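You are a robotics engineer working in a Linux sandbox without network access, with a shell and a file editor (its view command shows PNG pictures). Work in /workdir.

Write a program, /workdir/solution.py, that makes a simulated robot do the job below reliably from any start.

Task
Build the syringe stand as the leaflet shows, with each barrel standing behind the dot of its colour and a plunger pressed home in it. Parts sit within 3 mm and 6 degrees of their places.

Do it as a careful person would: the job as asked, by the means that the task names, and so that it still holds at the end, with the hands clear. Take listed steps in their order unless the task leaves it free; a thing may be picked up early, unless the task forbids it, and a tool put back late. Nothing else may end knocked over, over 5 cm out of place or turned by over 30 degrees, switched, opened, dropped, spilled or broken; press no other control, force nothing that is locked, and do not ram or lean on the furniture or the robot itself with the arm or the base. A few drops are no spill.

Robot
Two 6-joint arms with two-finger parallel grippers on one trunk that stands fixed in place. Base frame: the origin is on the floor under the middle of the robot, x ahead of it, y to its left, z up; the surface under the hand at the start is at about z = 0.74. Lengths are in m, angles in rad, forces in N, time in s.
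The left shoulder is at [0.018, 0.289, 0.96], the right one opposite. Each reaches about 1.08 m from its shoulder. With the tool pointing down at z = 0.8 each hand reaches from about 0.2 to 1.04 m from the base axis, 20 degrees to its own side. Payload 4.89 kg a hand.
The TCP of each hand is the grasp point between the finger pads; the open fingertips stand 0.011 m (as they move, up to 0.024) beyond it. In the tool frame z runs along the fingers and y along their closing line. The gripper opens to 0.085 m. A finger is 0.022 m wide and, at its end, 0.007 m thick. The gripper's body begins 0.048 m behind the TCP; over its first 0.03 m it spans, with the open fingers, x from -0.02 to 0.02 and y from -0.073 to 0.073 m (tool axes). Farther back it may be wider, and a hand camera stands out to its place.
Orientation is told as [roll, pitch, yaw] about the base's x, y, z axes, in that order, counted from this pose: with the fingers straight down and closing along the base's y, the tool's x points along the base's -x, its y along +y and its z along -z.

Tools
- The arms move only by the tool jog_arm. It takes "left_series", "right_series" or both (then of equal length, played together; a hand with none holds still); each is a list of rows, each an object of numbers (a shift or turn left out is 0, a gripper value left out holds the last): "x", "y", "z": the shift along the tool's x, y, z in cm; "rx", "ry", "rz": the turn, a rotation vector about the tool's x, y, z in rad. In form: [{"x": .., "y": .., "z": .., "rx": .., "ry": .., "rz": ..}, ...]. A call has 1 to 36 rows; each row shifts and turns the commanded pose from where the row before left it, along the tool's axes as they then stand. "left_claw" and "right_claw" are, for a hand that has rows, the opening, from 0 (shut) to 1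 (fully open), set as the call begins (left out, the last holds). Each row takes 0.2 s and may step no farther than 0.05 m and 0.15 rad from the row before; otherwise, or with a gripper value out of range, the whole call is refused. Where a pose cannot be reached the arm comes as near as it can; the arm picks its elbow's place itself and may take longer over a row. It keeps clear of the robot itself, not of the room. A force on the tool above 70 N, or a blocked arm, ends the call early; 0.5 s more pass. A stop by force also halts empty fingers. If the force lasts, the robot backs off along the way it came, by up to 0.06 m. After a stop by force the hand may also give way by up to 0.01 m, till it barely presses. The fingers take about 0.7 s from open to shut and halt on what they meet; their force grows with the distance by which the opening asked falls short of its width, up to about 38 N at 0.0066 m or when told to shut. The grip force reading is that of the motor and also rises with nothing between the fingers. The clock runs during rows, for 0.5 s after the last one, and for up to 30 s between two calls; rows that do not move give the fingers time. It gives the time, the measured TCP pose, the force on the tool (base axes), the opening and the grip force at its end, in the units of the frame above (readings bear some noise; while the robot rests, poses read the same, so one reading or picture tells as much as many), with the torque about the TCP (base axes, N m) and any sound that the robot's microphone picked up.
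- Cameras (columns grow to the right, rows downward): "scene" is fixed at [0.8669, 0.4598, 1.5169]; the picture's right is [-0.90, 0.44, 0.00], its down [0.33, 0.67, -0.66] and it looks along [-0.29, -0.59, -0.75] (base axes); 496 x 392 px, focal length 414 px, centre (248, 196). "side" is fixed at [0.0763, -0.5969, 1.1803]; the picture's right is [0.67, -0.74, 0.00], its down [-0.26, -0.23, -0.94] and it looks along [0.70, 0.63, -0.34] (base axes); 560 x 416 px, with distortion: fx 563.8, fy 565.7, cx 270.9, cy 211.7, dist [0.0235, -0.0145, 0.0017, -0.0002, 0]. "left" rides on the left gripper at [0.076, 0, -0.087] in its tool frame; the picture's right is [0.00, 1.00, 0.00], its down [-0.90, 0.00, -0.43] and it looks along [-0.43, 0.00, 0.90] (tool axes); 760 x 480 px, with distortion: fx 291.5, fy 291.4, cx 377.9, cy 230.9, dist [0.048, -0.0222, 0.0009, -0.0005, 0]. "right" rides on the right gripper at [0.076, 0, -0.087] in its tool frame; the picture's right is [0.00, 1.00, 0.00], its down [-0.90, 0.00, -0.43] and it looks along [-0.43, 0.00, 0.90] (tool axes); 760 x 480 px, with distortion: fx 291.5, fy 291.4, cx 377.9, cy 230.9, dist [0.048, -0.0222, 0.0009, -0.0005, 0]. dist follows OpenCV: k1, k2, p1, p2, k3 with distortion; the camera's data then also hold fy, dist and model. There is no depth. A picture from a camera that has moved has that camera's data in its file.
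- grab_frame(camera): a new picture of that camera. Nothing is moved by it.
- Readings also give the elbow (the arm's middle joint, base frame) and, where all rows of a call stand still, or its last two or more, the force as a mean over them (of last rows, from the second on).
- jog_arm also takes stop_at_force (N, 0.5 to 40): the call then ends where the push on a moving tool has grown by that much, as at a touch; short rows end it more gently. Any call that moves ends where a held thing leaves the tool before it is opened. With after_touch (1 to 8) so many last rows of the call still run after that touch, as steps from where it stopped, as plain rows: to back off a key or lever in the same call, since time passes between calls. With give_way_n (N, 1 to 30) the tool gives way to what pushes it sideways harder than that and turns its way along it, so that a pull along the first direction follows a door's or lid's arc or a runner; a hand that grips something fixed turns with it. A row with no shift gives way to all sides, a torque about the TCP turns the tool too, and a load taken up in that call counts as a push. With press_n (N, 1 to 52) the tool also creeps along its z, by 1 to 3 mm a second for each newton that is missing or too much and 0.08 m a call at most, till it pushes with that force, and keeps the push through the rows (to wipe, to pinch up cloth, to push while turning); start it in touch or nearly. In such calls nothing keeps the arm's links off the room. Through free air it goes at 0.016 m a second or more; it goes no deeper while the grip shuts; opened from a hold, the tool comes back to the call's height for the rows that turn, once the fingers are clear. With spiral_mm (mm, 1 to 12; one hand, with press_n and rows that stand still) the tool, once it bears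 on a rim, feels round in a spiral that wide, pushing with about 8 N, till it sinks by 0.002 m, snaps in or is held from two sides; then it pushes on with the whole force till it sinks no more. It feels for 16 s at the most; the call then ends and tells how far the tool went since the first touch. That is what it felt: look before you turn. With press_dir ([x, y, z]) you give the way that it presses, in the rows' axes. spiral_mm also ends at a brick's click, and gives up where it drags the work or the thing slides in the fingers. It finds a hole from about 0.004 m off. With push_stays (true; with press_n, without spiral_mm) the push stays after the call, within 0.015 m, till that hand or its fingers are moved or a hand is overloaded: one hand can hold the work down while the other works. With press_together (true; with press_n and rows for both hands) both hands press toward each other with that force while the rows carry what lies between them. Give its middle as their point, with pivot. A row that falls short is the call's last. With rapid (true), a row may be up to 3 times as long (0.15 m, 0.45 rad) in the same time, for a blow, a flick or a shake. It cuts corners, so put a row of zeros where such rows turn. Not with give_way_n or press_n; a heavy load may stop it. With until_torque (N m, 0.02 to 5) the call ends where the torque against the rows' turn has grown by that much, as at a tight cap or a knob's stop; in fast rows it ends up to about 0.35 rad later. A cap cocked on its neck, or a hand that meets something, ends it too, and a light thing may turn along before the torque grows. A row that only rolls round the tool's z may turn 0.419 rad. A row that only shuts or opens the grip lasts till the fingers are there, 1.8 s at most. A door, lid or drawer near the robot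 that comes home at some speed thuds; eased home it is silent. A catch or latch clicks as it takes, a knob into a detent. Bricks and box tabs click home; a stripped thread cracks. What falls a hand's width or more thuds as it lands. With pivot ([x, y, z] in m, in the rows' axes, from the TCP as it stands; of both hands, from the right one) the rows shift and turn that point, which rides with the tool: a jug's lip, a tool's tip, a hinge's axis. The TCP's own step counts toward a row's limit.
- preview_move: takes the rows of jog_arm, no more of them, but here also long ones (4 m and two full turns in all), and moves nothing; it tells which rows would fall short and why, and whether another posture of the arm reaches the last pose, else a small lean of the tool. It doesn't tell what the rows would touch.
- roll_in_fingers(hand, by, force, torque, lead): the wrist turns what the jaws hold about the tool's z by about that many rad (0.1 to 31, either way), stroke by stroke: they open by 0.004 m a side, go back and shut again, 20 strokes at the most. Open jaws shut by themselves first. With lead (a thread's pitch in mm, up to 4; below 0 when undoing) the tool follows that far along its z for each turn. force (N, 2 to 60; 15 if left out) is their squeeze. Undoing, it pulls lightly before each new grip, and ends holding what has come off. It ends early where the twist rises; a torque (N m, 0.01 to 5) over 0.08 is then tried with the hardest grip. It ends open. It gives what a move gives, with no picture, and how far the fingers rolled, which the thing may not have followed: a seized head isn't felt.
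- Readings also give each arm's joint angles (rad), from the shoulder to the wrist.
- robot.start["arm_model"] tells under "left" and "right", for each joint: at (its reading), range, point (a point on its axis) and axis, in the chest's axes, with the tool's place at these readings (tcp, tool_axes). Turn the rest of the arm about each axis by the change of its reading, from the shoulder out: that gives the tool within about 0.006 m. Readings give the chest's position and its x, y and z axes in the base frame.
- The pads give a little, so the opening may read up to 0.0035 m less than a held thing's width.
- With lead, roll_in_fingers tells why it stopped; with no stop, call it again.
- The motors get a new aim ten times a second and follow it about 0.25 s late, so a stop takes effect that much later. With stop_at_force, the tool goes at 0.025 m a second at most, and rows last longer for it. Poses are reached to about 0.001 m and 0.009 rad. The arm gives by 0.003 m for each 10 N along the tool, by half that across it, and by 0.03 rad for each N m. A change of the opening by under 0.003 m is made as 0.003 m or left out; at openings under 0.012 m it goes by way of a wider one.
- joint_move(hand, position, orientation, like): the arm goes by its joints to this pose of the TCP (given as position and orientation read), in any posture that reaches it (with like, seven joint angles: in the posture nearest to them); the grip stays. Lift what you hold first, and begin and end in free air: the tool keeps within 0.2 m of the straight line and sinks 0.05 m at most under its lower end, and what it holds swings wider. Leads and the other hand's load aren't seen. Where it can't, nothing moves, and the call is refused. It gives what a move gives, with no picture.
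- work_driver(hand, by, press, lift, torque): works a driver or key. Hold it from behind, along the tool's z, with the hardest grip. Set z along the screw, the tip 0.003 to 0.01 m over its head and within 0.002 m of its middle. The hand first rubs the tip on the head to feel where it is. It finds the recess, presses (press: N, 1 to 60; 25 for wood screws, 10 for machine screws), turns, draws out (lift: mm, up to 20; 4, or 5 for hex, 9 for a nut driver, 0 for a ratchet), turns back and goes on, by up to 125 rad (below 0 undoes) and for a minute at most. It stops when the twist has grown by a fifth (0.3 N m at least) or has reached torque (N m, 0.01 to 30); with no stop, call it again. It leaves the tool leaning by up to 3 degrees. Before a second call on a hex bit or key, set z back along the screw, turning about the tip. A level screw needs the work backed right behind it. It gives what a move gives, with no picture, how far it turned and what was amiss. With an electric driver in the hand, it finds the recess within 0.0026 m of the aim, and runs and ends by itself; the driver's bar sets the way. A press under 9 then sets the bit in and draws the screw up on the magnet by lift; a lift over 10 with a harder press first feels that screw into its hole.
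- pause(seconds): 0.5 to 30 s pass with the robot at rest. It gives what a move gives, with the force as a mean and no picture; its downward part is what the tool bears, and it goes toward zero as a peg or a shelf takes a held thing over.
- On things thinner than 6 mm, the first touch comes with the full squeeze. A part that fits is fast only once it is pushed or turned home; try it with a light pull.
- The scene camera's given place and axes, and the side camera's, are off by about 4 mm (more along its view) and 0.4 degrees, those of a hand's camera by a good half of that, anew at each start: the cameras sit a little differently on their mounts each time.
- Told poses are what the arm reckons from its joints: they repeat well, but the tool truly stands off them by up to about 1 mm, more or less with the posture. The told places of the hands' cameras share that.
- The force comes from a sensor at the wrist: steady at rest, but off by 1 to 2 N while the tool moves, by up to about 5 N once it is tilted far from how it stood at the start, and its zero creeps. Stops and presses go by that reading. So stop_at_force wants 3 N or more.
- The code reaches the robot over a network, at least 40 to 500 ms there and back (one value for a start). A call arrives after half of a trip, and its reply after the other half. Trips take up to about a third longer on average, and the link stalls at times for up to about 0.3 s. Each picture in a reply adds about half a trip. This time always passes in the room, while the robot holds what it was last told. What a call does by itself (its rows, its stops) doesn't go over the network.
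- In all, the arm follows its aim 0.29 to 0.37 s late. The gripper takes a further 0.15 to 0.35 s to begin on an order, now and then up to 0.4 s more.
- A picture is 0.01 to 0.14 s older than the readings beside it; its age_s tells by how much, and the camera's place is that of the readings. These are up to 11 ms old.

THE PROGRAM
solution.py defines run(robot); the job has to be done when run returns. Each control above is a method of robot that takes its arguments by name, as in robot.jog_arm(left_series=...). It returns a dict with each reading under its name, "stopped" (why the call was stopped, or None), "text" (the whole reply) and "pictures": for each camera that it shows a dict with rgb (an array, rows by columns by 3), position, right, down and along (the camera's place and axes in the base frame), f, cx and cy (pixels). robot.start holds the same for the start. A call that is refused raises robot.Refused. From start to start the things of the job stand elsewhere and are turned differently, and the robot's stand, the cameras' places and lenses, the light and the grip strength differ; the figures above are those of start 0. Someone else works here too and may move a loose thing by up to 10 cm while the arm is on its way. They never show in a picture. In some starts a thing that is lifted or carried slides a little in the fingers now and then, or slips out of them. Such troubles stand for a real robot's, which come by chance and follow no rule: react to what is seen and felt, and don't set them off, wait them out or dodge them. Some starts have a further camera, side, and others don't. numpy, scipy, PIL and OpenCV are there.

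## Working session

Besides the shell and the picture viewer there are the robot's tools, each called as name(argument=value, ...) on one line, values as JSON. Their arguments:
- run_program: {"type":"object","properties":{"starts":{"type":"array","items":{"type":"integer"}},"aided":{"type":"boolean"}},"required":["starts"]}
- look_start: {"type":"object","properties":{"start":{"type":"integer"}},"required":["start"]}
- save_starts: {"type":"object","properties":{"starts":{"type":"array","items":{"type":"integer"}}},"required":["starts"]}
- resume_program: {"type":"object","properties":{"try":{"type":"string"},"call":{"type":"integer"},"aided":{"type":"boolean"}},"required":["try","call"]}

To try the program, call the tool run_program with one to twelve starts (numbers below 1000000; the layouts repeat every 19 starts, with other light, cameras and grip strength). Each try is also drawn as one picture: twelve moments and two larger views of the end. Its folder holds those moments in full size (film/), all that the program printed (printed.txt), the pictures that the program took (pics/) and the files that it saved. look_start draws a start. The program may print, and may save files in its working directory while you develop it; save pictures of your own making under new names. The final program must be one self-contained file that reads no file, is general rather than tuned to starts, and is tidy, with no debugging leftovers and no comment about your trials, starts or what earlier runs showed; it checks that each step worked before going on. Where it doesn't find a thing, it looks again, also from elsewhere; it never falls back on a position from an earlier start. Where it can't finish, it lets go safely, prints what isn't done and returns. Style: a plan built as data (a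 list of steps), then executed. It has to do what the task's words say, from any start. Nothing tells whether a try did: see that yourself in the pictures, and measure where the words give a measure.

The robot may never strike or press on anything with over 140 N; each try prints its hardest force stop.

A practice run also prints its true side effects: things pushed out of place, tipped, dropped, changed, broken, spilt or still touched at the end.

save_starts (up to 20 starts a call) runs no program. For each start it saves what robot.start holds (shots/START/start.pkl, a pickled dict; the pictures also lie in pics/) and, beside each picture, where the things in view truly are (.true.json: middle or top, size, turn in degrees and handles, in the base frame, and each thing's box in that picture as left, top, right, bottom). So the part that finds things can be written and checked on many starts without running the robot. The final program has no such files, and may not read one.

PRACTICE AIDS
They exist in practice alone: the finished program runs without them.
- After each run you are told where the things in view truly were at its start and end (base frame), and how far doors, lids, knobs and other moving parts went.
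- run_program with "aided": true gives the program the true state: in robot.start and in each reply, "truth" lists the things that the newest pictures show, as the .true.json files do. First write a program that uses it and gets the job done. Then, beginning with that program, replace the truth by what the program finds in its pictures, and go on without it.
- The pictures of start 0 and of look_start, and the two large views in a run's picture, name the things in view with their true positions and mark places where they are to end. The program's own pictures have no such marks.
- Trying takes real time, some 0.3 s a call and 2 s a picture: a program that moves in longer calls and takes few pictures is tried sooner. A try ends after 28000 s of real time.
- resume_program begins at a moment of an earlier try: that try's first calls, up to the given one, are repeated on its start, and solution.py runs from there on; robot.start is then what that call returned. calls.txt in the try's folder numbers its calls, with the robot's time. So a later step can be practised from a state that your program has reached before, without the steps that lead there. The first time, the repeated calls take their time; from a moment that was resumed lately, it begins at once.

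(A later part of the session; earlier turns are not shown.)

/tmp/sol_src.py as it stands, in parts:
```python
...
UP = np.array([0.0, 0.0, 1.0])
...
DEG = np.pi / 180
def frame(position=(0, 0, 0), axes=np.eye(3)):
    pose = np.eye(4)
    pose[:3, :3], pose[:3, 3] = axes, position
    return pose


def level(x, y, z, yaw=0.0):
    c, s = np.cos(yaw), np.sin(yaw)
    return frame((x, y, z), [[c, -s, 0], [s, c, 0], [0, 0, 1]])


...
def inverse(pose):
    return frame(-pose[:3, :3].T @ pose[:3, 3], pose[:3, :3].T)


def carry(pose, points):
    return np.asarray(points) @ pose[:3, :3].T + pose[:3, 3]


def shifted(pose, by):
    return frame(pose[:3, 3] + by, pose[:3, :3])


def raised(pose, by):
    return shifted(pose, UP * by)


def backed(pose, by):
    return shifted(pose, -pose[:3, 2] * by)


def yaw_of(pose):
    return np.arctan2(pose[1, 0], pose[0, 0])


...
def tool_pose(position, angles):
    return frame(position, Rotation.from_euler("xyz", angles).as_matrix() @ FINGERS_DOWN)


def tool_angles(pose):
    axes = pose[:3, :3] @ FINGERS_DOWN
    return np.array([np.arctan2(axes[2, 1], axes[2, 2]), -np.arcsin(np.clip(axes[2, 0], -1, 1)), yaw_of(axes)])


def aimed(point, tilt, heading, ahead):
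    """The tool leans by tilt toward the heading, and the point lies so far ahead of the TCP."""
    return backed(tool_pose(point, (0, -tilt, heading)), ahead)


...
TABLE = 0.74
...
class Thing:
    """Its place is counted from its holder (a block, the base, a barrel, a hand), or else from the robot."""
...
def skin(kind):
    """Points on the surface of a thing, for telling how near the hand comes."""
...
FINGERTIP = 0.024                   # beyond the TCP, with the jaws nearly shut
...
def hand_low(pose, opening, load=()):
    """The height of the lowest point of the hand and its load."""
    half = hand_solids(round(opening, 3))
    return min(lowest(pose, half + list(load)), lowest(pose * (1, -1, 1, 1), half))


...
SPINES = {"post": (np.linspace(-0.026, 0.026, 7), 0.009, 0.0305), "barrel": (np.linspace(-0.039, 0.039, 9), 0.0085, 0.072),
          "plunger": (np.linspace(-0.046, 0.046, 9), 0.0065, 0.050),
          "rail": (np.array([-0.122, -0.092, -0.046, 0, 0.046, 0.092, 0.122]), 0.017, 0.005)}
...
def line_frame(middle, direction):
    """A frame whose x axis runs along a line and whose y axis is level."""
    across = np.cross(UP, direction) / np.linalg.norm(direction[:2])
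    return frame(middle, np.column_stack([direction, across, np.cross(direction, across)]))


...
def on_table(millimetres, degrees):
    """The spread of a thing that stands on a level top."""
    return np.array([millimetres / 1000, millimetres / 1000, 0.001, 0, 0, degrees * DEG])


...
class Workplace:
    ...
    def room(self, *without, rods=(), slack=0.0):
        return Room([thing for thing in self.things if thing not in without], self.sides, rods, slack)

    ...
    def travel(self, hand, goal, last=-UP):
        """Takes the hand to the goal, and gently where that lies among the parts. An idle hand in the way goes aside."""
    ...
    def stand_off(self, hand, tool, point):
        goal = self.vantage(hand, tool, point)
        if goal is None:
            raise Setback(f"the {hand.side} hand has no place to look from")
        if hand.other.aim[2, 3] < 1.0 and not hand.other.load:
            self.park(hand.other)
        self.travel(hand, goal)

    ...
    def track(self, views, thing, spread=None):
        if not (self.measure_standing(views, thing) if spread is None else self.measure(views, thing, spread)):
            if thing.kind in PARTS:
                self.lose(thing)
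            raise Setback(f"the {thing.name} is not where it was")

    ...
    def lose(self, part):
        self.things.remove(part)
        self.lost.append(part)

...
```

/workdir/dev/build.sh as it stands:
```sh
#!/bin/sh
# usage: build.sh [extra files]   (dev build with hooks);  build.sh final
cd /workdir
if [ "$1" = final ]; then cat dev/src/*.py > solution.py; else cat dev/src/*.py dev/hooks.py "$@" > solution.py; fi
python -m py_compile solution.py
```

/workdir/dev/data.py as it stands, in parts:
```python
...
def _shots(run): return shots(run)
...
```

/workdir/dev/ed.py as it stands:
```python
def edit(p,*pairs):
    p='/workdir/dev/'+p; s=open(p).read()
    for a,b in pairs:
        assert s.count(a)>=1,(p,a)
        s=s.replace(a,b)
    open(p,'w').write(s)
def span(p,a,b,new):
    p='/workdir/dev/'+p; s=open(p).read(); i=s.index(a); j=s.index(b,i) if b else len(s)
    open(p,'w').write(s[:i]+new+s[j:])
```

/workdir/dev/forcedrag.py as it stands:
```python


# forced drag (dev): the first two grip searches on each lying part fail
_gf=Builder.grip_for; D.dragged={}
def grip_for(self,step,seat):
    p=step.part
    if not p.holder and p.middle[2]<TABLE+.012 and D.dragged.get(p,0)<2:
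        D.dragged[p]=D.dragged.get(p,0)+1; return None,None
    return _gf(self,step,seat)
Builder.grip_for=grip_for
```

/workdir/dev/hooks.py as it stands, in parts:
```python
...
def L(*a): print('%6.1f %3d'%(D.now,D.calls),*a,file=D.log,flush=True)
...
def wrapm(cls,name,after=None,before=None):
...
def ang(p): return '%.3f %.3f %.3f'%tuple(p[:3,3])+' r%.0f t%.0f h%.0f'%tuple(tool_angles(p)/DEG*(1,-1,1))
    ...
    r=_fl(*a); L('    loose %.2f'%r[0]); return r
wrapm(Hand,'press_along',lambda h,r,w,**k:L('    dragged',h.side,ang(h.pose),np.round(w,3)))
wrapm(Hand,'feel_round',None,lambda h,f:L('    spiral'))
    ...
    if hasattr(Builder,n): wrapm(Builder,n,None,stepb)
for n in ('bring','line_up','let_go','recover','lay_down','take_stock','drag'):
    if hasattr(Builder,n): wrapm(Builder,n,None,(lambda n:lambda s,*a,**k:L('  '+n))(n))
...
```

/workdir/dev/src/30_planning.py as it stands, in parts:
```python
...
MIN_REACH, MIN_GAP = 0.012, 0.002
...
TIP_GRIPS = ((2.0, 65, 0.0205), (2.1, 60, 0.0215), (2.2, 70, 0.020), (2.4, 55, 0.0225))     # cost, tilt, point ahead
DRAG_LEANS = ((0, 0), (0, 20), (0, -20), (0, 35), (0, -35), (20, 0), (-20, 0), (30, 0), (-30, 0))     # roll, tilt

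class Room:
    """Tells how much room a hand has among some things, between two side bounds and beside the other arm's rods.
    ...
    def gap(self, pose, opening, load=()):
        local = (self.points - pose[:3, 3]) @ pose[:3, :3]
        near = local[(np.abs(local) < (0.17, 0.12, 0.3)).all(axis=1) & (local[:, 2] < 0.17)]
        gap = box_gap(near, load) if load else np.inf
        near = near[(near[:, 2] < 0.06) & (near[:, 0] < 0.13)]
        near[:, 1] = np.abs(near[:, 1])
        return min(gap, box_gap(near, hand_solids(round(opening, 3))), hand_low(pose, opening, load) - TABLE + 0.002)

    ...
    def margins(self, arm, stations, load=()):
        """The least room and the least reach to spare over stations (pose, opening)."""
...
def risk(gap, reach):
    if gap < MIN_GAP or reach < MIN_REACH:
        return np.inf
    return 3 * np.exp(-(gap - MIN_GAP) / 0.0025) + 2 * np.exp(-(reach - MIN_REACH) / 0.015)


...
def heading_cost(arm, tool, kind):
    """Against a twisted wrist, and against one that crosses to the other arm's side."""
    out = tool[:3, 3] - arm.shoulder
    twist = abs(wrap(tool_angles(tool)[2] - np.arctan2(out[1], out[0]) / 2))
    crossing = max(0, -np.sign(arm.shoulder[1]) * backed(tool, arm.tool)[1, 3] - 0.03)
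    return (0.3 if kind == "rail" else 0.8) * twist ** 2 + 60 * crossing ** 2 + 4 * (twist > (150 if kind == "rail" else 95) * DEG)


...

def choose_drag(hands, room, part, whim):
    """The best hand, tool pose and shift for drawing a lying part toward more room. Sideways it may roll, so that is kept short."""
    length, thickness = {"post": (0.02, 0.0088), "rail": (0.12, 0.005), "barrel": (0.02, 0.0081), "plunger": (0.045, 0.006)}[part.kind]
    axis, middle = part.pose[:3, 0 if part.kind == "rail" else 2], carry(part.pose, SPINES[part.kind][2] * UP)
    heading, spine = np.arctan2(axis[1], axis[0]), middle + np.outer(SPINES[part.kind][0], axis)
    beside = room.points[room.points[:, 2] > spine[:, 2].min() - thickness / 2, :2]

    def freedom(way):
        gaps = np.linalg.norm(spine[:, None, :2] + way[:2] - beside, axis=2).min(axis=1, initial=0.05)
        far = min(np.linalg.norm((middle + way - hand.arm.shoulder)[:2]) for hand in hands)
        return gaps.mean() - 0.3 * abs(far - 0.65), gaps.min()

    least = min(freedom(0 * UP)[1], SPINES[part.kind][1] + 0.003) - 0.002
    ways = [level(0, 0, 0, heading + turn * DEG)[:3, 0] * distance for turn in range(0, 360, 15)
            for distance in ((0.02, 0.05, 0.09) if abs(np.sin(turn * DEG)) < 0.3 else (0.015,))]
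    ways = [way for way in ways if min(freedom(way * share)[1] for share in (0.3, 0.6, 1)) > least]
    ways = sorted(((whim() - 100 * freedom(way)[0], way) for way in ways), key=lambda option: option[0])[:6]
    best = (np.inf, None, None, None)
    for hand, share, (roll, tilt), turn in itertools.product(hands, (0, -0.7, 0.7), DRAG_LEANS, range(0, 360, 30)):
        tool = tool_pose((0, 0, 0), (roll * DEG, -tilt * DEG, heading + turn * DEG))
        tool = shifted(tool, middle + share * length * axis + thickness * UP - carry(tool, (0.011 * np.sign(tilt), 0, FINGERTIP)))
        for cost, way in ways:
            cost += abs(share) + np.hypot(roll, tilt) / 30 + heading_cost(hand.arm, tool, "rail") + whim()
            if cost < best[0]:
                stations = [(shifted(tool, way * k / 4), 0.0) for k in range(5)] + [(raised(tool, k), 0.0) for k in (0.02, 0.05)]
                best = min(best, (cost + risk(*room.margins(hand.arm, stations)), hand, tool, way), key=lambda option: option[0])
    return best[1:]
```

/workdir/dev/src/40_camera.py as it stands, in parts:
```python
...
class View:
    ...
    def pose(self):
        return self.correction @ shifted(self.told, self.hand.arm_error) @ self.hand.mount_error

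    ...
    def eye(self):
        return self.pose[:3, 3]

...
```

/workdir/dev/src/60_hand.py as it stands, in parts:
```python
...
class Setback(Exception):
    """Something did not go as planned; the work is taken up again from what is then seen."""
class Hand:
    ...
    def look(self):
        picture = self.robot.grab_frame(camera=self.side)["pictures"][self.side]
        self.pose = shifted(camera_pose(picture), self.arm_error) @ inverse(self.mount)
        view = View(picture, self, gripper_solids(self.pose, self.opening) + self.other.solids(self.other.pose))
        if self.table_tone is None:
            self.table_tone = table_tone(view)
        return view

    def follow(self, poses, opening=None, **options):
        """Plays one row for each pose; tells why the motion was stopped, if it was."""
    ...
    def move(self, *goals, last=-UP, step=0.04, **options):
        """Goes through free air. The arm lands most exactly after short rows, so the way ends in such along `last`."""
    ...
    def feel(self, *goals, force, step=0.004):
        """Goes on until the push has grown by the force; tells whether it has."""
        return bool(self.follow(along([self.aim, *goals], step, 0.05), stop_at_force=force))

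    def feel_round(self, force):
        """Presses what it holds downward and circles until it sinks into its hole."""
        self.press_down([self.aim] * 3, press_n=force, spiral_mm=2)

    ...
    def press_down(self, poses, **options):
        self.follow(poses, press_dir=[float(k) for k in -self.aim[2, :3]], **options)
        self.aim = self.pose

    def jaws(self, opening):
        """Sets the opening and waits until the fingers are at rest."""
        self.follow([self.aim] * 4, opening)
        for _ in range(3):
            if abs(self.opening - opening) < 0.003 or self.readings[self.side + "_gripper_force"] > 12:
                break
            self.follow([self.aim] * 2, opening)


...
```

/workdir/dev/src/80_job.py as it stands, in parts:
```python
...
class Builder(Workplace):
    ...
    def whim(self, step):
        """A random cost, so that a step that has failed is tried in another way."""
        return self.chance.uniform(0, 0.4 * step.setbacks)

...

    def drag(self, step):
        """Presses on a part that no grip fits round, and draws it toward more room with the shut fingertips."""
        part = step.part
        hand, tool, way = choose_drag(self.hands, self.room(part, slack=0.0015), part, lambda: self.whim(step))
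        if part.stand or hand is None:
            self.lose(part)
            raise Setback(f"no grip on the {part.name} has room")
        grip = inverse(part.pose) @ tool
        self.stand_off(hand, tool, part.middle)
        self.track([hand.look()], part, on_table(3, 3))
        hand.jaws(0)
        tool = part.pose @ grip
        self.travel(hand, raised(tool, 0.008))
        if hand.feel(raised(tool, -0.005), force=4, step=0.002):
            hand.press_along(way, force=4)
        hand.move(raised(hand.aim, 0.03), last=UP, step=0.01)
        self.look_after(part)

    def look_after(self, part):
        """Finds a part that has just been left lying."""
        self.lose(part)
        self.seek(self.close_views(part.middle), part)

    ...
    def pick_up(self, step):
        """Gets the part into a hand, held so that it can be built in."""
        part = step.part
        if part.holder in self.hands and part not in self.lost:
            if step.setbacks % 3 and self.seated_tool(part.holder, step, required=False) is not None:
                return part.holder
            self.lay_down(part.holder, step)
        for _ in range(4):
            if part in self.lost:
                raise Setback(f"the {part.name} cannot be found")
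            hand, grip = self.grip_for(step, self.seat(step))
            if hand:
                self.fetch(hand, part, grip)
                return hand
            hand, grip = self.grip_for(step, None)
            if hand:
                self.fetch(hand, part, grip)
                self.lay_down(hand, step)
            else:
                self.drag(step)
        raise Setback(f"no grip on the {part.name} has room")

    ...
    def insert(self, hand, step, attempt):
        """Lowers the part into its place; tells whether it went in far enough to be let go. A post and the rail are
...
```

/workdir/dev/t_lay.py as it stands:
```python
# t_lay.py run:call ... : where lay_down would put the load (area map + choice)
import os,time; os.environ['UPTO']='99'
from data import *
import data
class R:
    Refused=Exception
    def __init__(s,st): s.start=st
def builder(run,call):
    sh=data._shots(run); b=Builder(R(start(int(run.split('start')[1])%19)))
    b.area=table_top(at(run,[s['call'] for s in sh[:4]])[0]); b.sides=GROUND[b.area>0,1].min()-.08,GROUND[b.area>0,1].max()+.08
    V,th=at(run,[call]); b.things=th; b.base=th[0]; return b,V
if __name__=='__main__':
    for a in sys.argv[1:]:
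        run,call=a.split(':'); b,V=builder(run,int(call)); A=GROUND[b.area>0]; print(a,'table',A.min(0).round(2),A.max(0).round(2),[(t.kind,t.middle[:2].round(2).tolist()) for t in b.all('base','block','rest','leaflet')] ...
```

```bash
cd /workdir && for r in 026_start7 026_start18; do echo $r; grep -A12 "  drag$" runs/$r/log.txt | grep -v "lines\|loose\|track .*block\|track .*base\|track .*leaflet" | cut -c1-150 | head -70; done
```

```text
026_start7
 554.4 236   drag
 563.4 238     track r green barrel q 0.77 c 0.92 err   0.7   0.7   0.3 rel  -0.5  -0.2   1.1 dyaw -0.1 lean 89.4/89  
 576.3 242       * 6 (right hand): F  [0.2, -0.2, 1.3] [0.7206, -0.1292, 0.782]
 583.7 243     dragged right 0.642 -0.086 0.765 r0 t-0 h-44 [-0.079  0.044  0.   ]
 606.4 253   sought green barrel err   1.7   1.4  -0.4 rel   0.5   0.5   0.5 dyaw -0.3 lean 89.4/89 [ 0.697 -0.125  0.749] [0.52 0.61 0.81 0.65 0.64 0
 606.4 253   fetch right 0.724 -0.124 0.769 r-21 t19 h-7 ahead 23.0
 622.6 256     track r green barrel q 0.80 c 0.89 err   1.5   1.9  -0.2 rel   0.3   0.9   0.7 dyaw 0.0 lean 89.4/89  
 631.0 259     track r green barrel q 0.85 c 0.87 err   1.4   1.7   0.4 rel   0.1   0.8   1.3 dyaw -0.5 lean 89.4/89  
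--
1284.6 515   drag
1298.2 517     track r plunger q 0.96 c 0.94 err   1.4   1.9  -0.5 rel   0.5   0.4  -0.4 lean 89.8/89  
1311.7 521       * 7 (right hand): F  [0.2, -0.8, 2.0] [0.8373, -0.046, 0.7776]
1319.0 522     dragged right 0.876 -0.127 0.764 r-0 t0 h10 [ 0.038 -0.082  0.   ]
1345.9 533     track ll plunger q 0.09 c 0.35 err -16.9 224.6 -38.2 rel -17.8 223.1 -38.2 lean 0.6/0  MISSING
1354.8 537     bore False
026_start18
 246.3  91   drag
 252.7  93     track l post q 0.90 c 0.89 err  -0.6   0.7  -0.5 rel   0.9   0.3  -0.5 lean 90.3/90  
 266.3  97       * 7 (left hand): F  [-0.3, 0.3, 0.8] [0.6565, 0.0867, 0.7817]
 271.2  98     dragged left 0.624 0.126 0.777 r-0 t-0 h-6 [-0.031  0.039  0.   ]
 294.2 108   sought post err  -1.4   1.0  -0.4 rel   0.0   0.6  -0.4 lean 89.9/90 [0.675 0.101 0.749] [0.52 0.51 0.85 0.47 0.51 0.91]
 294.2 108   fetch left 0.679 0.093 0.767 r0 t-0 h-64 ahead 18.0
 303.7 111     track l post q 0.86 c 0.93 err  -1.6   1.4  -0.2 rel  -0.2   1.0  -0.2 lean 90.1/90  
 311.9 114     track l post q 0.75 c 0.93 err  -1.7   1.7  -0.2 rel  -0.3   1.3  -0.2 lean 90.1/90  
--
 584.9 220   drag
 596.1 222     track l blue barrel q 0.88 c 0.87 err  -1.1   1.0   0.3 rel  -0.1   0.4   1.3 dyaw -0.2 lean 89.2/89  
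 610.3 226       * 6 (left hand): F  [-0.8, 1.4, 2.0] [0.6845, 0.0899, 0.7795]
 617.7 227     dragged left 0.595 0.076 0.763 r-30 t0 h24 [-0.089 -0.014  0.   ]
 640.2 237   sought blue barrel err  -1.2   0.6   0.0 rel  -0.1  -0.0   1.0 dyaw -0.3 lean 89.2/89 [0.687 0.077 0.749] [0.5  0.52 0.89 0.87 0.88 0.93]
 640.2 237   drag
 657.7 239     track l blue barrel q 0.88 c 0.87 err  -0.7   1.2   0.1 rel   0.4   0.6   1.1 dyaw -0.3 lean 89.2/89  
 672.1 243       * 6 (left hand): F  [-1.7, 1.7, 1.2] [0.684, 0.089, 0.7796]
 679.6 244     dragged left 0.594 0.076 0.763 r-30 t0 h24 [-0.089 -0.014  0.   ]
 703.2 254   sought blue barrel err  -1.8   0.5   0.3 rel  -0.8  -0.1   1.3 dyaw -0.3 lean 89.2/89 [0.686 0.077 0.749] [0.52 0.53 0.89 0.89 0.9  0.93]
 703.2 254   drag
 720.0 256     track l blue barrel q 0.86 c 0.88 err  -1.4   0.5   0.1 rel  -0.4  -0.1   1.0 dyaw -0.2 lean 89.2/89  
 734.1 260       * 6 (left hand): F  [-2.2, 1.3, 2.1] [0.6825, 0.0877, 0.7798]
 741.6 261     dragged left 0.593 0.074 0.763 r-30 t0 h24 [-0.089 -0.014  0.   ]
 766.1 271   sought blue barrel err  -1.0   0.6  -0.1 rel   0.1  -0.0   0.9 dyaw -0.4 lean 88.9/89 [0.685 0.076 0.749] [0.52 0.5  0.89 0.89 0.89 0.93]
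 766.1 271   drag
 782.3 273     track l blue barrel q 0.89 c 0.89 err  -0.5   0.9   0.0 rel   0.6   0.3   1.0 dyaw -0.5 lean 88.9/89  
 796.5 277       * 6 (left hand): F  [-0.8, 1.1, 2.3] [0.6818, 0.0879, 0.7794]
 803.9 278     dragged left 0.592 0.074 0.763 r-30 t0 h24 [-0.089 -0.014  0.   ]
 827.3 288   sought blue barrel err  -1.4   0.4   0.1 rel  -0.3  -0.2   1.1 dyaw -0.5 lean 88.7/88 [0.683 0.074 0.749] [0.56 0.56 0.89 0.9  0.89 0.93]
 827.3 288 !!!! build_in no grip on the blue barrel has room fits [0.9  0.89 0.93]
 827.3 288   recover
 839.3 290   take_stock
--
1036.4 368   drag
1057.3 371     track l blue barrel q 0.89 c 0.87 err  -1.0   0.8   0.1 rel   0.0  -0.0   0.1 dyaw -0.3 lean 88.7/88  
1071.6 375       * 7 (left hand): F  [-1.2, 1.3, 1.2] [0.6795, 0.0861, 0.7797]
1079.1 376     dragged left 0.590 0.073 0.763 r-30 t0 h24 [-0.089 -0.014  0.   ]
1102.4 386   sought blue barrel err  -1.1   0.4   0.0 rel  -0.1  -0.4  -0.0 dyaw -0.6 lean 88.8/88 [0.681 0.073 0.749] [0.51 0.51 0.81 0.89 0.9  0.93]
1102.4 386   drag
1118.1 388     track l blue barrel q 0.95 c 0.87 err  -0.8   0.7   0.2 rel   0.2  -0.0   0.1 dyaw -0.4 lean 88.8/88  
1132.0 392       * 6 (left hand): F  [-1.9, 1.0, 1.3] [0.6903, 0.0907, 0.7802]
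1139.4 393     dragged left 0.601 0.078 0.763 r-30 t-0 h23 [-0.089 -0.013  0.   ]
1162.6 403   sought blue barrel err  -1.0   0.1  -0.2 rel   0.0  -0.7  -0.2 dyaw -0.5 lean 89.3/88 [0.68  0.073 0.749] [0.85 0.85 0.93 0.9  0.9  0.93]
1162.6 403   drag
1177.9 405     track l blue barrel q 0.91 c 0.89 err  -0.8   0.5   0.1 rel   0.3  -0.2   0.1 dyaw -0.4 lean 89.3/88  
1191.9 409       * 6 (left hand): F  [-2.0, 1.8, 2.2] [0.6891, 0.0903, 0.7799]
1199.4 410     dragged left 0.600 0.078 0.763 r-30 t0 h24 [-0.089 -0.013  0.   ]
1222.0 420   sought blue barrel err  -1.3   0.9   0.0 rel  -0.3   0.1  -0.0 dyaw -0.6 lean 88.8/88 [0.68  0.073 0.749] [0.88 0.88 0.93 0.88 0.88 0.92]
1222.0 420   drag
1236.5 422     track l blue barrel q 0.93 c 0.91 err  -1.4   1.1   0.1 rel  -0.3   0.3   0.1 dyaw -0.3 lean 88.8/88  
1250.4 426       * 6 (left hand): F  [-1.8, 1.9, 1.3] [0.6892, 0.0905, 0.7799]
1257.9 427     dragged left 0.600 0.077 0.763 r-30 t0 h24 [-0.089 -0.013  0.   ]
1281.1 437   sought blue barrel err  -1.3   1.0  -0.3 rel  -0.3   0.2  -0.3 dyaw -0.5 lean 88.8/88 [0.678 0.072 0.749] [0.89 0.91 0.92 0.92 0.94 0.92]
1281.1 437 !!!! build_in no grip on the blue barrel has room fits [0.92 0.94 0.92]
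1281.1 437   recover
1290.6 439   take_stock
--
1304.2 447   drag
1319.4 449     track l blue barrel q 0.92 c 0.89 err  -1.6   1.2  -0.0 rel  -0.4   1.5   0.1 dyaw -0.4 lean 88.8/88  
1333.8 453       * 6 (left hand): F  [-1.6, 1.2, 1.7] [0.6862, 0.0899, 0.7798]
1341.2 454     dragged left 0.597 0.076 0.763 r-30 t0 h24 [-0.089 -0.014  0.   ]
1364.8 464   sought blue barrel err  -1.2   0.5  -0.3 rel   0.0   0.8  -0.2 dyaw -0.6 lean 88.7/88 [0.677 0.072 0.749] [0.53 0.52 0.89 0.65 0.88 0.93]
1364.8 464   drag
1379.6 466     track l blue barrel q 0.92 c 0.89 err  -1.0   0.8  -0.0 rel   0.3   1.0   0.0 dyaw -0.4 lean 88.7/88  
1393.7 470       * 6 (left hand): F  [-1.3, 1.1, 2.1] [0.6865, 0.0881, 0.7802]
1401.2 471     dragged left 0.597 0.075 0.763 r-30 t0 h24 [-0.089 -0.013  0.   ]
1424.4 481   sought blue barrel err  -1.0   0.2  -0.2 rel   0.2   0.4  -0.1 dyaw -0.5 lean 88.8/88 [0.676 0.071 0.749] [0.54 0.54 0.82 0.91 0.9  0.93]
1424.4 481   drag
1440.3 483     track l blue barrel q 0.91 c 0.89 err  -1.2   0.4   0.2 rel   0.0   0.6   0.3 dyaw -0.3 lean 88.8/88  
1454.7 487       * 5 (left hand): F  [-1.9, 1.6, 1.5] [0.6844, 0.088, 0.7801]
```

```bash
cd /workdir/dev && python - <<'EOF'
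from ed import *
span('src/30_planning.py','def choose_drag',None,
'''def ways_to_room(hands, room, part):
    """The few level shifts that give a lying part most room, each with a cost. Sideways it may roll, so that is kept short."""
    steps, radius, height = SPINES[part.kind]
    axis, middle = part.pose[:3, 0 if part.kind == "rail" else 2], carry(part.pose, height * UP)
    heading, spine = np.arctan2(axis[1], axis[0]), middle + np.outer(steps, axis)

    def freedom(way):
        gaps = np.linalg.norm(spine[:, None, :2] + way[:2] - room.points[:, :2], axis=2).min(axis=1, initial=0.05)
        far = min(np.linalg.norm((middle + way - hand.arm.shoulder)[:2]) for hand in hands)
        return gaps.mean() - 0.1 * abs(far - 0.65), gaps.min()

    least = min(freedom(0 * UP)[1], radius + 0.003) - 0.002
    ways = [level(0, 0, 0, heading + turn * DEG)[:3, 0] * distance for turn in range(0, 360, 15)
            for distance in ((0.02, 0.05, 0.09) if abs(np.sin(turn * DEG)) < 0.3 else (0.015,))]
    ways = [way for way in ways if min(freedom(way * share)[1] for share in (0.3, 0.6, 1)) > least]
    return sorted(((-100 * freedom(way)[0], way) for way in ways), key=lambda option: option[0])[:10]


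def choose_push(hands, room, part, whim):
    """The best hand, tool pose and stroke for pushing a lying part toward more room with the shut fingertips."""
    points, options = carry(part.pose, skin(part.kind)), []
    for (cost, way), aside in itertools.product(ways_to_room(hands, room, part), (0, -0.007, 0.007, -0.04, 0.04)):
        path = line_frame(part.middle * (1, 1, 0), way / np.linalg.norm(way)) @ frame((0, aside, 0))
        ahead, beside, _ = carry(inverse(path), points).T
        if not (np.abs(beside) < 0.005).any():
            continue
        tip, stroke = carry(path, (ahead[np.abs(beside) < 0.016].min() - 0.017, 0, 0)), way + 0.008 * path[:3, 0]
        for hand, (roll, tilt), turn in itertools.product(hands, PUSH_LEANS, range(0, 360, 30)):
            tool = aimed(tip, 0, 0, 0)
            tool = backed(tool_pose(tip, (roll * DEG, -tilt * DEG, yaw_of(path) + turn * DEG)), FINGERTIP)
            price = cost + 30 * abs(aside) + np.hypot(roll, tilt) / 30 + 0.3 * (turn % 90 > 0) + heading_cost(hand.arm, tool, "rail")
            options.append((price + whim(), hand, raised(tool, TABLE + 0.0025 - hand_low(tool, 0.0)), stroke))
    best = (np.inf, None, None, None)
    for cost, hand, tool, stroke in sorted(options, key=lambda option: option[0]):
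        if cost < best[0] and room.gap(tool, 0.0) > 0:
            stations = [(shifted(tool, stroke * k / 4 + lift * UP), 0.0) for lift in (0, 0.03) for k in range(5)]
            best = min(best, (cost + risk(*room.margins(hand.arm, stations)), hand, tool, stroke), key=lambda option: option[0])
    return best[1:]


''')
edit('src/30_planning.py',("DRAG_LEANS","PUSH_LEANS"),("            tool = aimed(tip, 0, 0, 0)\n",""))
span('src/80_job.py','    def drag(self','    def look_after',
'''    def push_free(self, step):
        """Pushes a part that no grip fits round toward more room, with the shut fingertips."""
        part = step.part
        hand, tool, stroke = choose_push(self.hands, self.room(part, slack=0.0015), part, lambda: self.whim(step))
        if part.stand or hand is None:
            self.lose(part)
            raise Setback(f"no grip on the {part.name} has room")
        middle = part.middle
        self.stand_off(hand, tool, middle)
        self.track([hand.look()], part, on_table(3, 3))
        hand.jaws(0)
        tool = shifted(tool, (part.middle - middle) * (1, 1, 0))
        self.travel(hand, tool)
        hand.feel(shifted(tool, stroke), force=5)
        hand.move(shifted(hand.aim, 0.03 * UP - 0.003 * stroke / np.linalg.norm(stroke)), last=UP, step=0.01)
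        self.look_after(part)

''')
edit('src/80_job.py',("self.drag(step)","self.push_free(step)"))
span('src/60_hand.py','        self.press_down([self.aim] * 3, press_n','    def jaws',
'''        self.follow([self.aim] * 3, press_n=force, spiral_mm=2, press_dir=[float(k) for k in -self.aim[2, :3]])
        self.aim = self.pose

''')
edit('hooks.py',("wrapm(Hand,'press_along',lambda h,r,w,**k:L('    dragged',h.side,ang(h.pose),np.round(w,3)))",
"""_cp=choose_push
def choose_push(*a):
    r=_cp(*a); L('    push',np.round(a[2].middle,3),*([r[0].side,ang(r[1]),np.round(r[2],3)] if r[0] else [])); return r"""),("'take_stock','drag'","'take_stock','push_free'"))
EOF
tail -c 300 src/30_planning.py | cat -A | tail -4 | cut -c1-80; head -3 src/40_camera.py
cat > /tmp/x.py <<'EOF'
import os,sys,time; os.environ['UPTO']='99'; sys.path.insert(0,'/workdir/dev')
from t_lay import *
def show(b,part):
    t=time.time(); h,tool,way=choose_push(b.hands,b.room(part,slack=.0015),part,lambda:0)
    print(part.middle.round(3),h and (h.side,carry(tool,(0,0,FINGERTIP)).round(3),(tool_angles(tool)/DEG).round(),way.round(3)),'%.1fs'%(time.time()-t))
run='025_start7'; sh=data._shots(run); calls=[s['call'] for s in sh if 520<s['call']<=530]
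b,V=builder(run,calls[0])
for back in (0,.004,.01):
  for sense in (1,-1):
    d=level(0,0,0,-75*DEG)[:3,0]*sense; mid=np.array([.818,-.006,.748])+back*b.base.pose[:3,1]
    show(b,Thing('plunger',line_frame(mid,d)@frame(axes=np.roll(np.eye(3),1,axis=0))@frame(-.05*UP)))
b,V=builder('026_start18',222); show(b,[t for t in b.things if t.name=='blue barrel'][0])
b,V=builder('026_start18',93); show(b,[t for t in b.things if t.name=='post' and t.holder is None][0])
EOF
python /tmp/x.py
```

```text
            best = min(best, (cost + risk(*room.margins(hand.arm, stations)), ha
    return best[1:]$
$
$
# ---------------------------------------------------------------------------------------------------- pictures

# Colours as tones (see View.tones) less those of the table, which cancels the light: the middle and the width of each.
[ 0.818 -0.006  0.748] None 21.5s
[ 0.818 -0.006  0.748] None 21.4s
[ 0.822 -0.005  0.748] ('left', array([0.811, 0.062, 0.749]), array([ 0., 35., 75.]), array([ 0.025, -0.095,  0.   ])) 16.7s
[ 0.822 -0.005  0.748] ('left', array([0.811, 0.062, 0.749]), array([ 0., 35., 75.]), array([ 0.025, -0.095,  0.   ])) 18.6s
[ 0.828 -0.004  0.748] ('left', array([0.817, 0.063, 0.749]), array([ 0., 35., 75.]), array([ 0.025, -0.095,  0.   ])) 16.3s
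[ 0.828 -0.003  0.748] ('left', array([0.817, 0.064, 0.749]), array([ 0., 35., 75.]), array([ 0.025, -0.095,  0.   ])) 16.7s
[0.687 0.077 0.749] ('left', array([0.616, 0.054, 0.746]), array([  0., -20., -36.]), array([0.09 , 0.039, 0.   ])) 4.9s
[0.656 0.087 0.749] ('left', array([0.636, 0.054, 0.743]), array([  0.,  -0., -21.]), array([0.008, 0.021, 0.   ])) 1.8s
```

```bash
cd /workdir/dev && python - <<'EOF'
from ed import *
edit('src/30_planning.py',
("    points, options = carry(part.pose, skin(part.kind)), []\n","    own, options = Room([part], room.sides, (), 0), []\n"),
("carry(inverse(path), points).T","carry(inverse(path), own.points).T"),
("if cost < best[0] and room.gap(tool, 0.0) > 0:","if cost < best[0] and room.gap(tool, 0.0) > 0 and own.gap(tool, 0.0) > MIN_GAP:"))
EOF
python /tmp/x.py; cd .. && dev/build.sh dev/drops.py dev/forcedrag.py
```

```text
[ 0.818 -0.006  0.748] None 21.4s
[ 0.818 -0.006  0.748] None 21.0s
[ 0.822 -0.005  0.748] ('left', array([0.811, 0.062, 0.749]), array([ 0., 35., 75.]), array([ 0.025, -0.095,  0.   ])) 18.4s
[ 0.822 -0.005  0.748] ('left', array([0.811, 0.062, 0.749]), array([ 0., 35., 75.]), array([ 0.025, -0.095,  0.   ])) 19.6s
[ 0.828 -0.004  0.748] ('left', array([0.817, 0.063, 0.749]), array([ 0., 35., 75.]), array([ 0.025, -0.095,  0.   ])) 17.1s
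[ 0.828 -0.003  0.748] ('left', array([0.817, 0.064, 0.749]), array([ 0., 35., 75.]), array([ 0.025, -0.095,  0.   ])) 17.5s
[0.687 0.077 0.749] ('left', array([0.616, 0.054, 0.746]), array([  0., -20., -36.]), array([0.09 , 0.039, 0.   ])) 5.5s
[0.656 0.087 0.749] ('left', array([0.636, 0.054, 0.743]), array([  0.,  -0., -21.]), array([0.008, 0.021, 0.   ])) 2.1s
```

run_program(starts=[18,7,17], aided=true)

```text
start 18: the program ran to its end; ended at 1604 s after 606 calls; force stops 0; side effects: none; picture: runs/027_start18/film.png
truly, at the start (base frame, m): syringe stand base middle [0.745, -0.051, 0.758], turned 114.0 degrees; stand post middle [0.618, 0.24, 0.797], turned -111.0 degrees; stand post middle [0.65, -0.326, 0.797], turned -94.0 degrees; stand rail middle [0.567, -0.083, 0.757], turned -76.0 degrees; syringe barrel middle [0.702, -0.354, 0.805], turned -4.0 degrees; syringe barrel middle [0.724, 0.227, 0.805], turned -111.0 degrees; syringe barrel middle [0.756, -0.308, 0.805], turned -94.0 degrees; syringe barrel middle [0.659, 0.198, 0.805], turned -21.0 degrees; syringe plunger middle [0.752, -0.358, 0.794], turned -94.0 degrees; syringe plunger middle [0.706, 0.18, 0.794], turned -111.0 degrees; syringe plunger middle [0.706, -0.304, 0.794], turned -94.0 degrees; syringe plunger middle [0.677, 0.245, 0.794], turned -111.0 degrees; drying block middle [0.702, -0.329, 0.758], turned -94.0 degrees; drying block middle [0.666, 0.222, 0.758], turned -111.0 degrees; rail rest middle [0.567, -0.083, 0.746], turned -76.0 degrees; syringe leaflet middle [1.011, -0.084, 0.873], turned -79.0 degrees
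truly, at the end (base frame, m): syringe stand base middle [0.747, -0.054, 0.758], turned 113.0 degrees; stand post middle [0.693, 0.045, 0.797], turned -98.0 degrees; stand post middle [0.783, -0.161, 0.797], turned -82.0 degrees; stand rail middle [0.738, -0.058, 0.823], turned -66.0 degrees; syringe barrel middle [0.766, -0.122, 0.805], turned -68.0 degrees; syringe barrel middle [0.747, -0.08, 0.805], turned -66.0 degrees; syringe barrel middle [0.729, -0.037, 0.805], turned -70.0 degrees; syringe barrel middle [0.71, 0.005, 0.805], turned 114.0 degrees; syringe plunger middle [0.766, -0.122, 0.83], turned -80.0 degrees; syringe plunger middle [0.71, 0.005, 0.83], turned 134.0 degrees; syringe plunger middle [0.747, -0.08, 0.83], turned -99.0 degrees; syringe plunger middle [0.729, -0.037, 0.83], turned -132.0 degrees; drying block middle [0.702, -0.329, 0.758], turned -94.0 degrees; drying block middle [0.673, 0.216, 0.758], turned -108.0 degrees
forced drop hover post
Setback while trying to build in the post: the post has slipped out.
Setback while trying to build in the post: there is no free way for the left hand.
forced drop hover rail
Setback while trying to build in the rail: the rail has slipped out.
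forced drop hover blue barrel
Setback while trying to build in the blue barrel: the blue barrel has slipped out.
Setback while trying to build in the plunger: the plunger has slipped out.
forced drop hover plunger
Setback while trying to build in the plunger: the plunger has slipped out.
The stand is built.
VERDICT True po1.5 po1.1 ra0.2 ba1.5/-1 ba1.1/1 ba0.6/-3 ba1.1/1 pl1.4 pl1.0 pl0.4 pl1.1

start 7: the program ran to its end; ended at 3886 s after 1421 calls; force stops 0; side effects: none; picture: runs/027_start7/film.png
truly, at the start (base frame, m): syringe stand base middle [0.752, 0.032, 0.758], turned -75.0 degrees; stand post middle [0.633, 0.26, 0.797], turned -65.0 degrees; stand post middle [0.668, -0.187, 0.797], turned -112.0 degrees; stand rail middle [0.579, 0.046, 0.757], turned -120.0 degrees; syringe barrel middle [0.709, -0.23, 0.805], turned -22.0 degrees; syringe barrel middle [0.718, 0.326, 0.805], turned -65.0 degrees; syringe barrel middle [0.774, -0.202, 0.805], turned -112.0 degrees; syringe barrel middle [0.693, 0.259, 0.805], turned 25.0 degrees; syringe plunger middle [0.755, -0.248, 0.794], turned -112.0 degrees; syringe plunger middle [0.738, 0.28, 0.794], turned -65.0 degrees; syringe plunger middle [0.727, -0.184, 0.794], turned -112.0 degrees; syringe plunger middle [0.672, 0.305, 0.794], turned -65.0 degrees; drying block middle [0.681, 0.281, 0.758], turned -65.0 degrees; drying block middle [0.716, -0.206, 0.758], turned -112.0 degrees; rail rest middle [0.579, 0.046, 0.746], turned -120.0 degrees
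truly, at the end (base frame, m): syringe stand base middle [0.752, 0.032, 0.758], turned -75.0 degrees; stand post middle [0.733, 0.143, 0.797], turned -67.0 degrees; stand post middle [0.79, -0.073, 0.797], turned -107.0 degrees; stand rail middle [0.761, 0.035, 0.823], turned -76.0 degrees; syringe barrel middle [0.744, 0.102, 0.805], turned -77.0 degrees; syringe barrel middle [0.755, 0.057, 0.805], turned -74.0 degrees; syringe barrel middle [0.767, 0.013, 0.805], turned -75.0 degrees; syringe barrel middle [0.778, -0.032, 0.805], turned -75.0 degrees; syringe plunger middle [0.778, -0.032, 0.83], turned -90.0 degrees; syringe plunger middle [0.81, 0.029, 0.748], turned 12.0 degrees; syringe plunger middle [0.767, 0.013, 0.83], turned -108.0 degrees; syringe plunger middle [0.755, 0.057, 0.83], turned -84.0 degrees; drying block middle [0.681, 0.281, 0.758], turned -65.0 degrees
forced drop lift post
forced drop lift rail
Setback while trying to build in the rail: the rail has slipped out.
forced drop carry green barrel
Setback while trying to build in the green barrel: the green barrel has slipped out.
forced drop hover plunger
Setback while trying to build in the plunger: the plunger has slipped out.
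Setback while trying to build in the plunger: the plunger cannot be found.
Setback while trying to build in the plunger: the plunger cannot be found.
Setback while trying to build in the plunger: no grip on the plunger has room.
Setback while trying to build in the plunger: the plunger cannot be found.
Setback while trying to build in the plunger: the plunger cannot be found.
Setback while trying to build in the plunger: the plunger cannot be found.
Setback while trying to build in the plunger: the plunger cannot be found.
Not done: build in the plunger, press the plunger.
VERDICT False po0.5 po0.9 ra0.8 ba0.9/-2 ba0.9/1 ba1.0/0 ba1.6/0 pl45.6 pl0.8 pl0.9 pl1.5

start 17: the program ran to its end; ended at 1543 s after 560 calls; force stops 0; side effects: none; picture: runs/027_start17/film.png
truly, at the start (base frame, m): syringe stand base middle [0.745, -0.131, 0.758], turned 68.0 degrees; stand post middle [0.694, 0.101, 0.797], turned -50.0 degrees; stand post middle [0.666, -0.351, 0.797], turned -104.0 degrees; stand rail middle [0.559, -0.123, 0.757], turned -101.0 degrees; syringe barrel middle [0.713, -0.388, 0.805], turned -14.0 degrees; syringe barrel middle [0.758, 0.187, 0.805], turned -50.0 degrees; syringe barrel middle [0.773, -0.352, 0.805], turned -104.0 degrees; syringe barrel middle [0.751, 0.116, 0.805], turned 40.0 degrees; syringe plunger middle [0.761, -0.4, 0.794], turned -104.0 degrees; syringe plunger middle [0.79, 0.148, 0.794], turned -50.0 degrees; syringe plunger middle [0.725, -0.34, 0.794], turned -104.0 degrees; syringe plunger middle [0.719, 0.155, 0.794], turned -50.0 degrees; drying block middle [0.717, -0.364, 0.758], turned -104.0 degrees; rail rest middle [0.559, -0.123, 0.746], turned -101.0 degrees; drying block middle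 [0.734, 0.134, 0.758], turned -50.0 degrees; syringe leaflet middle [0.964, -0.078, 0.873], turned -90.0 degrees
truly, at the end (base frame, m): syringe stand base middle [0.745, -0.131, 0.758], turned 68.0 degrees; stand post middle [0.778, -0.024, 0.797], turned -66.0 degrees; stand post middle [0.693, -0.231, 0.797], turned -82.0 degrees; stand rail middle [0.735, -0.127, 0.823], turned -112.0 degrees; syringe barrel middle [0.709, -0.191, 0.805], turned 67.0 degrees; syringe barrel middle [0.727, -0.149, 0.805], turned -112.0 degrees; syringe barrel middle [0.744, -0.106, 0.805], turned -111.0 degrees; syringe barrel middle [0.761, -0.064, 0.805], turned 67.0 degrees; syringe plunger middle [0.709, -0.191, 0.83], turned 166.0 degrees; syringe plunger middle [0.761, -0.064, 0.83], turned -51.0 degrees; syringe plunger middle [0.727, -0.149, 0.83], turned -98.0 degrees; syringe plunger middle [0.744, -0.106, 0.83], turned -67.0 degrees; rail rest middle [0.558, -0.123, 0.746], turned -101.0 degrees
forced drop lift post
forced drop hover rail
Setback while trying to build in the rail: the rail has slipped out.
forced drop carry blue barrel
Setback while trying to build in the blue barrel: the blue barrel has slipped out.
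forced drop carry plunger
Setback while trying to build in the plunger: the plunger has slipped out.
The stand is built.
VERDICT True po0.8 po0.7 ra0.8 ba1.0/-1 ba0.7/0 ba0.6/1 ba1.1/-1 pl0.9 pl0.5 pl0.4 pl1.0
```

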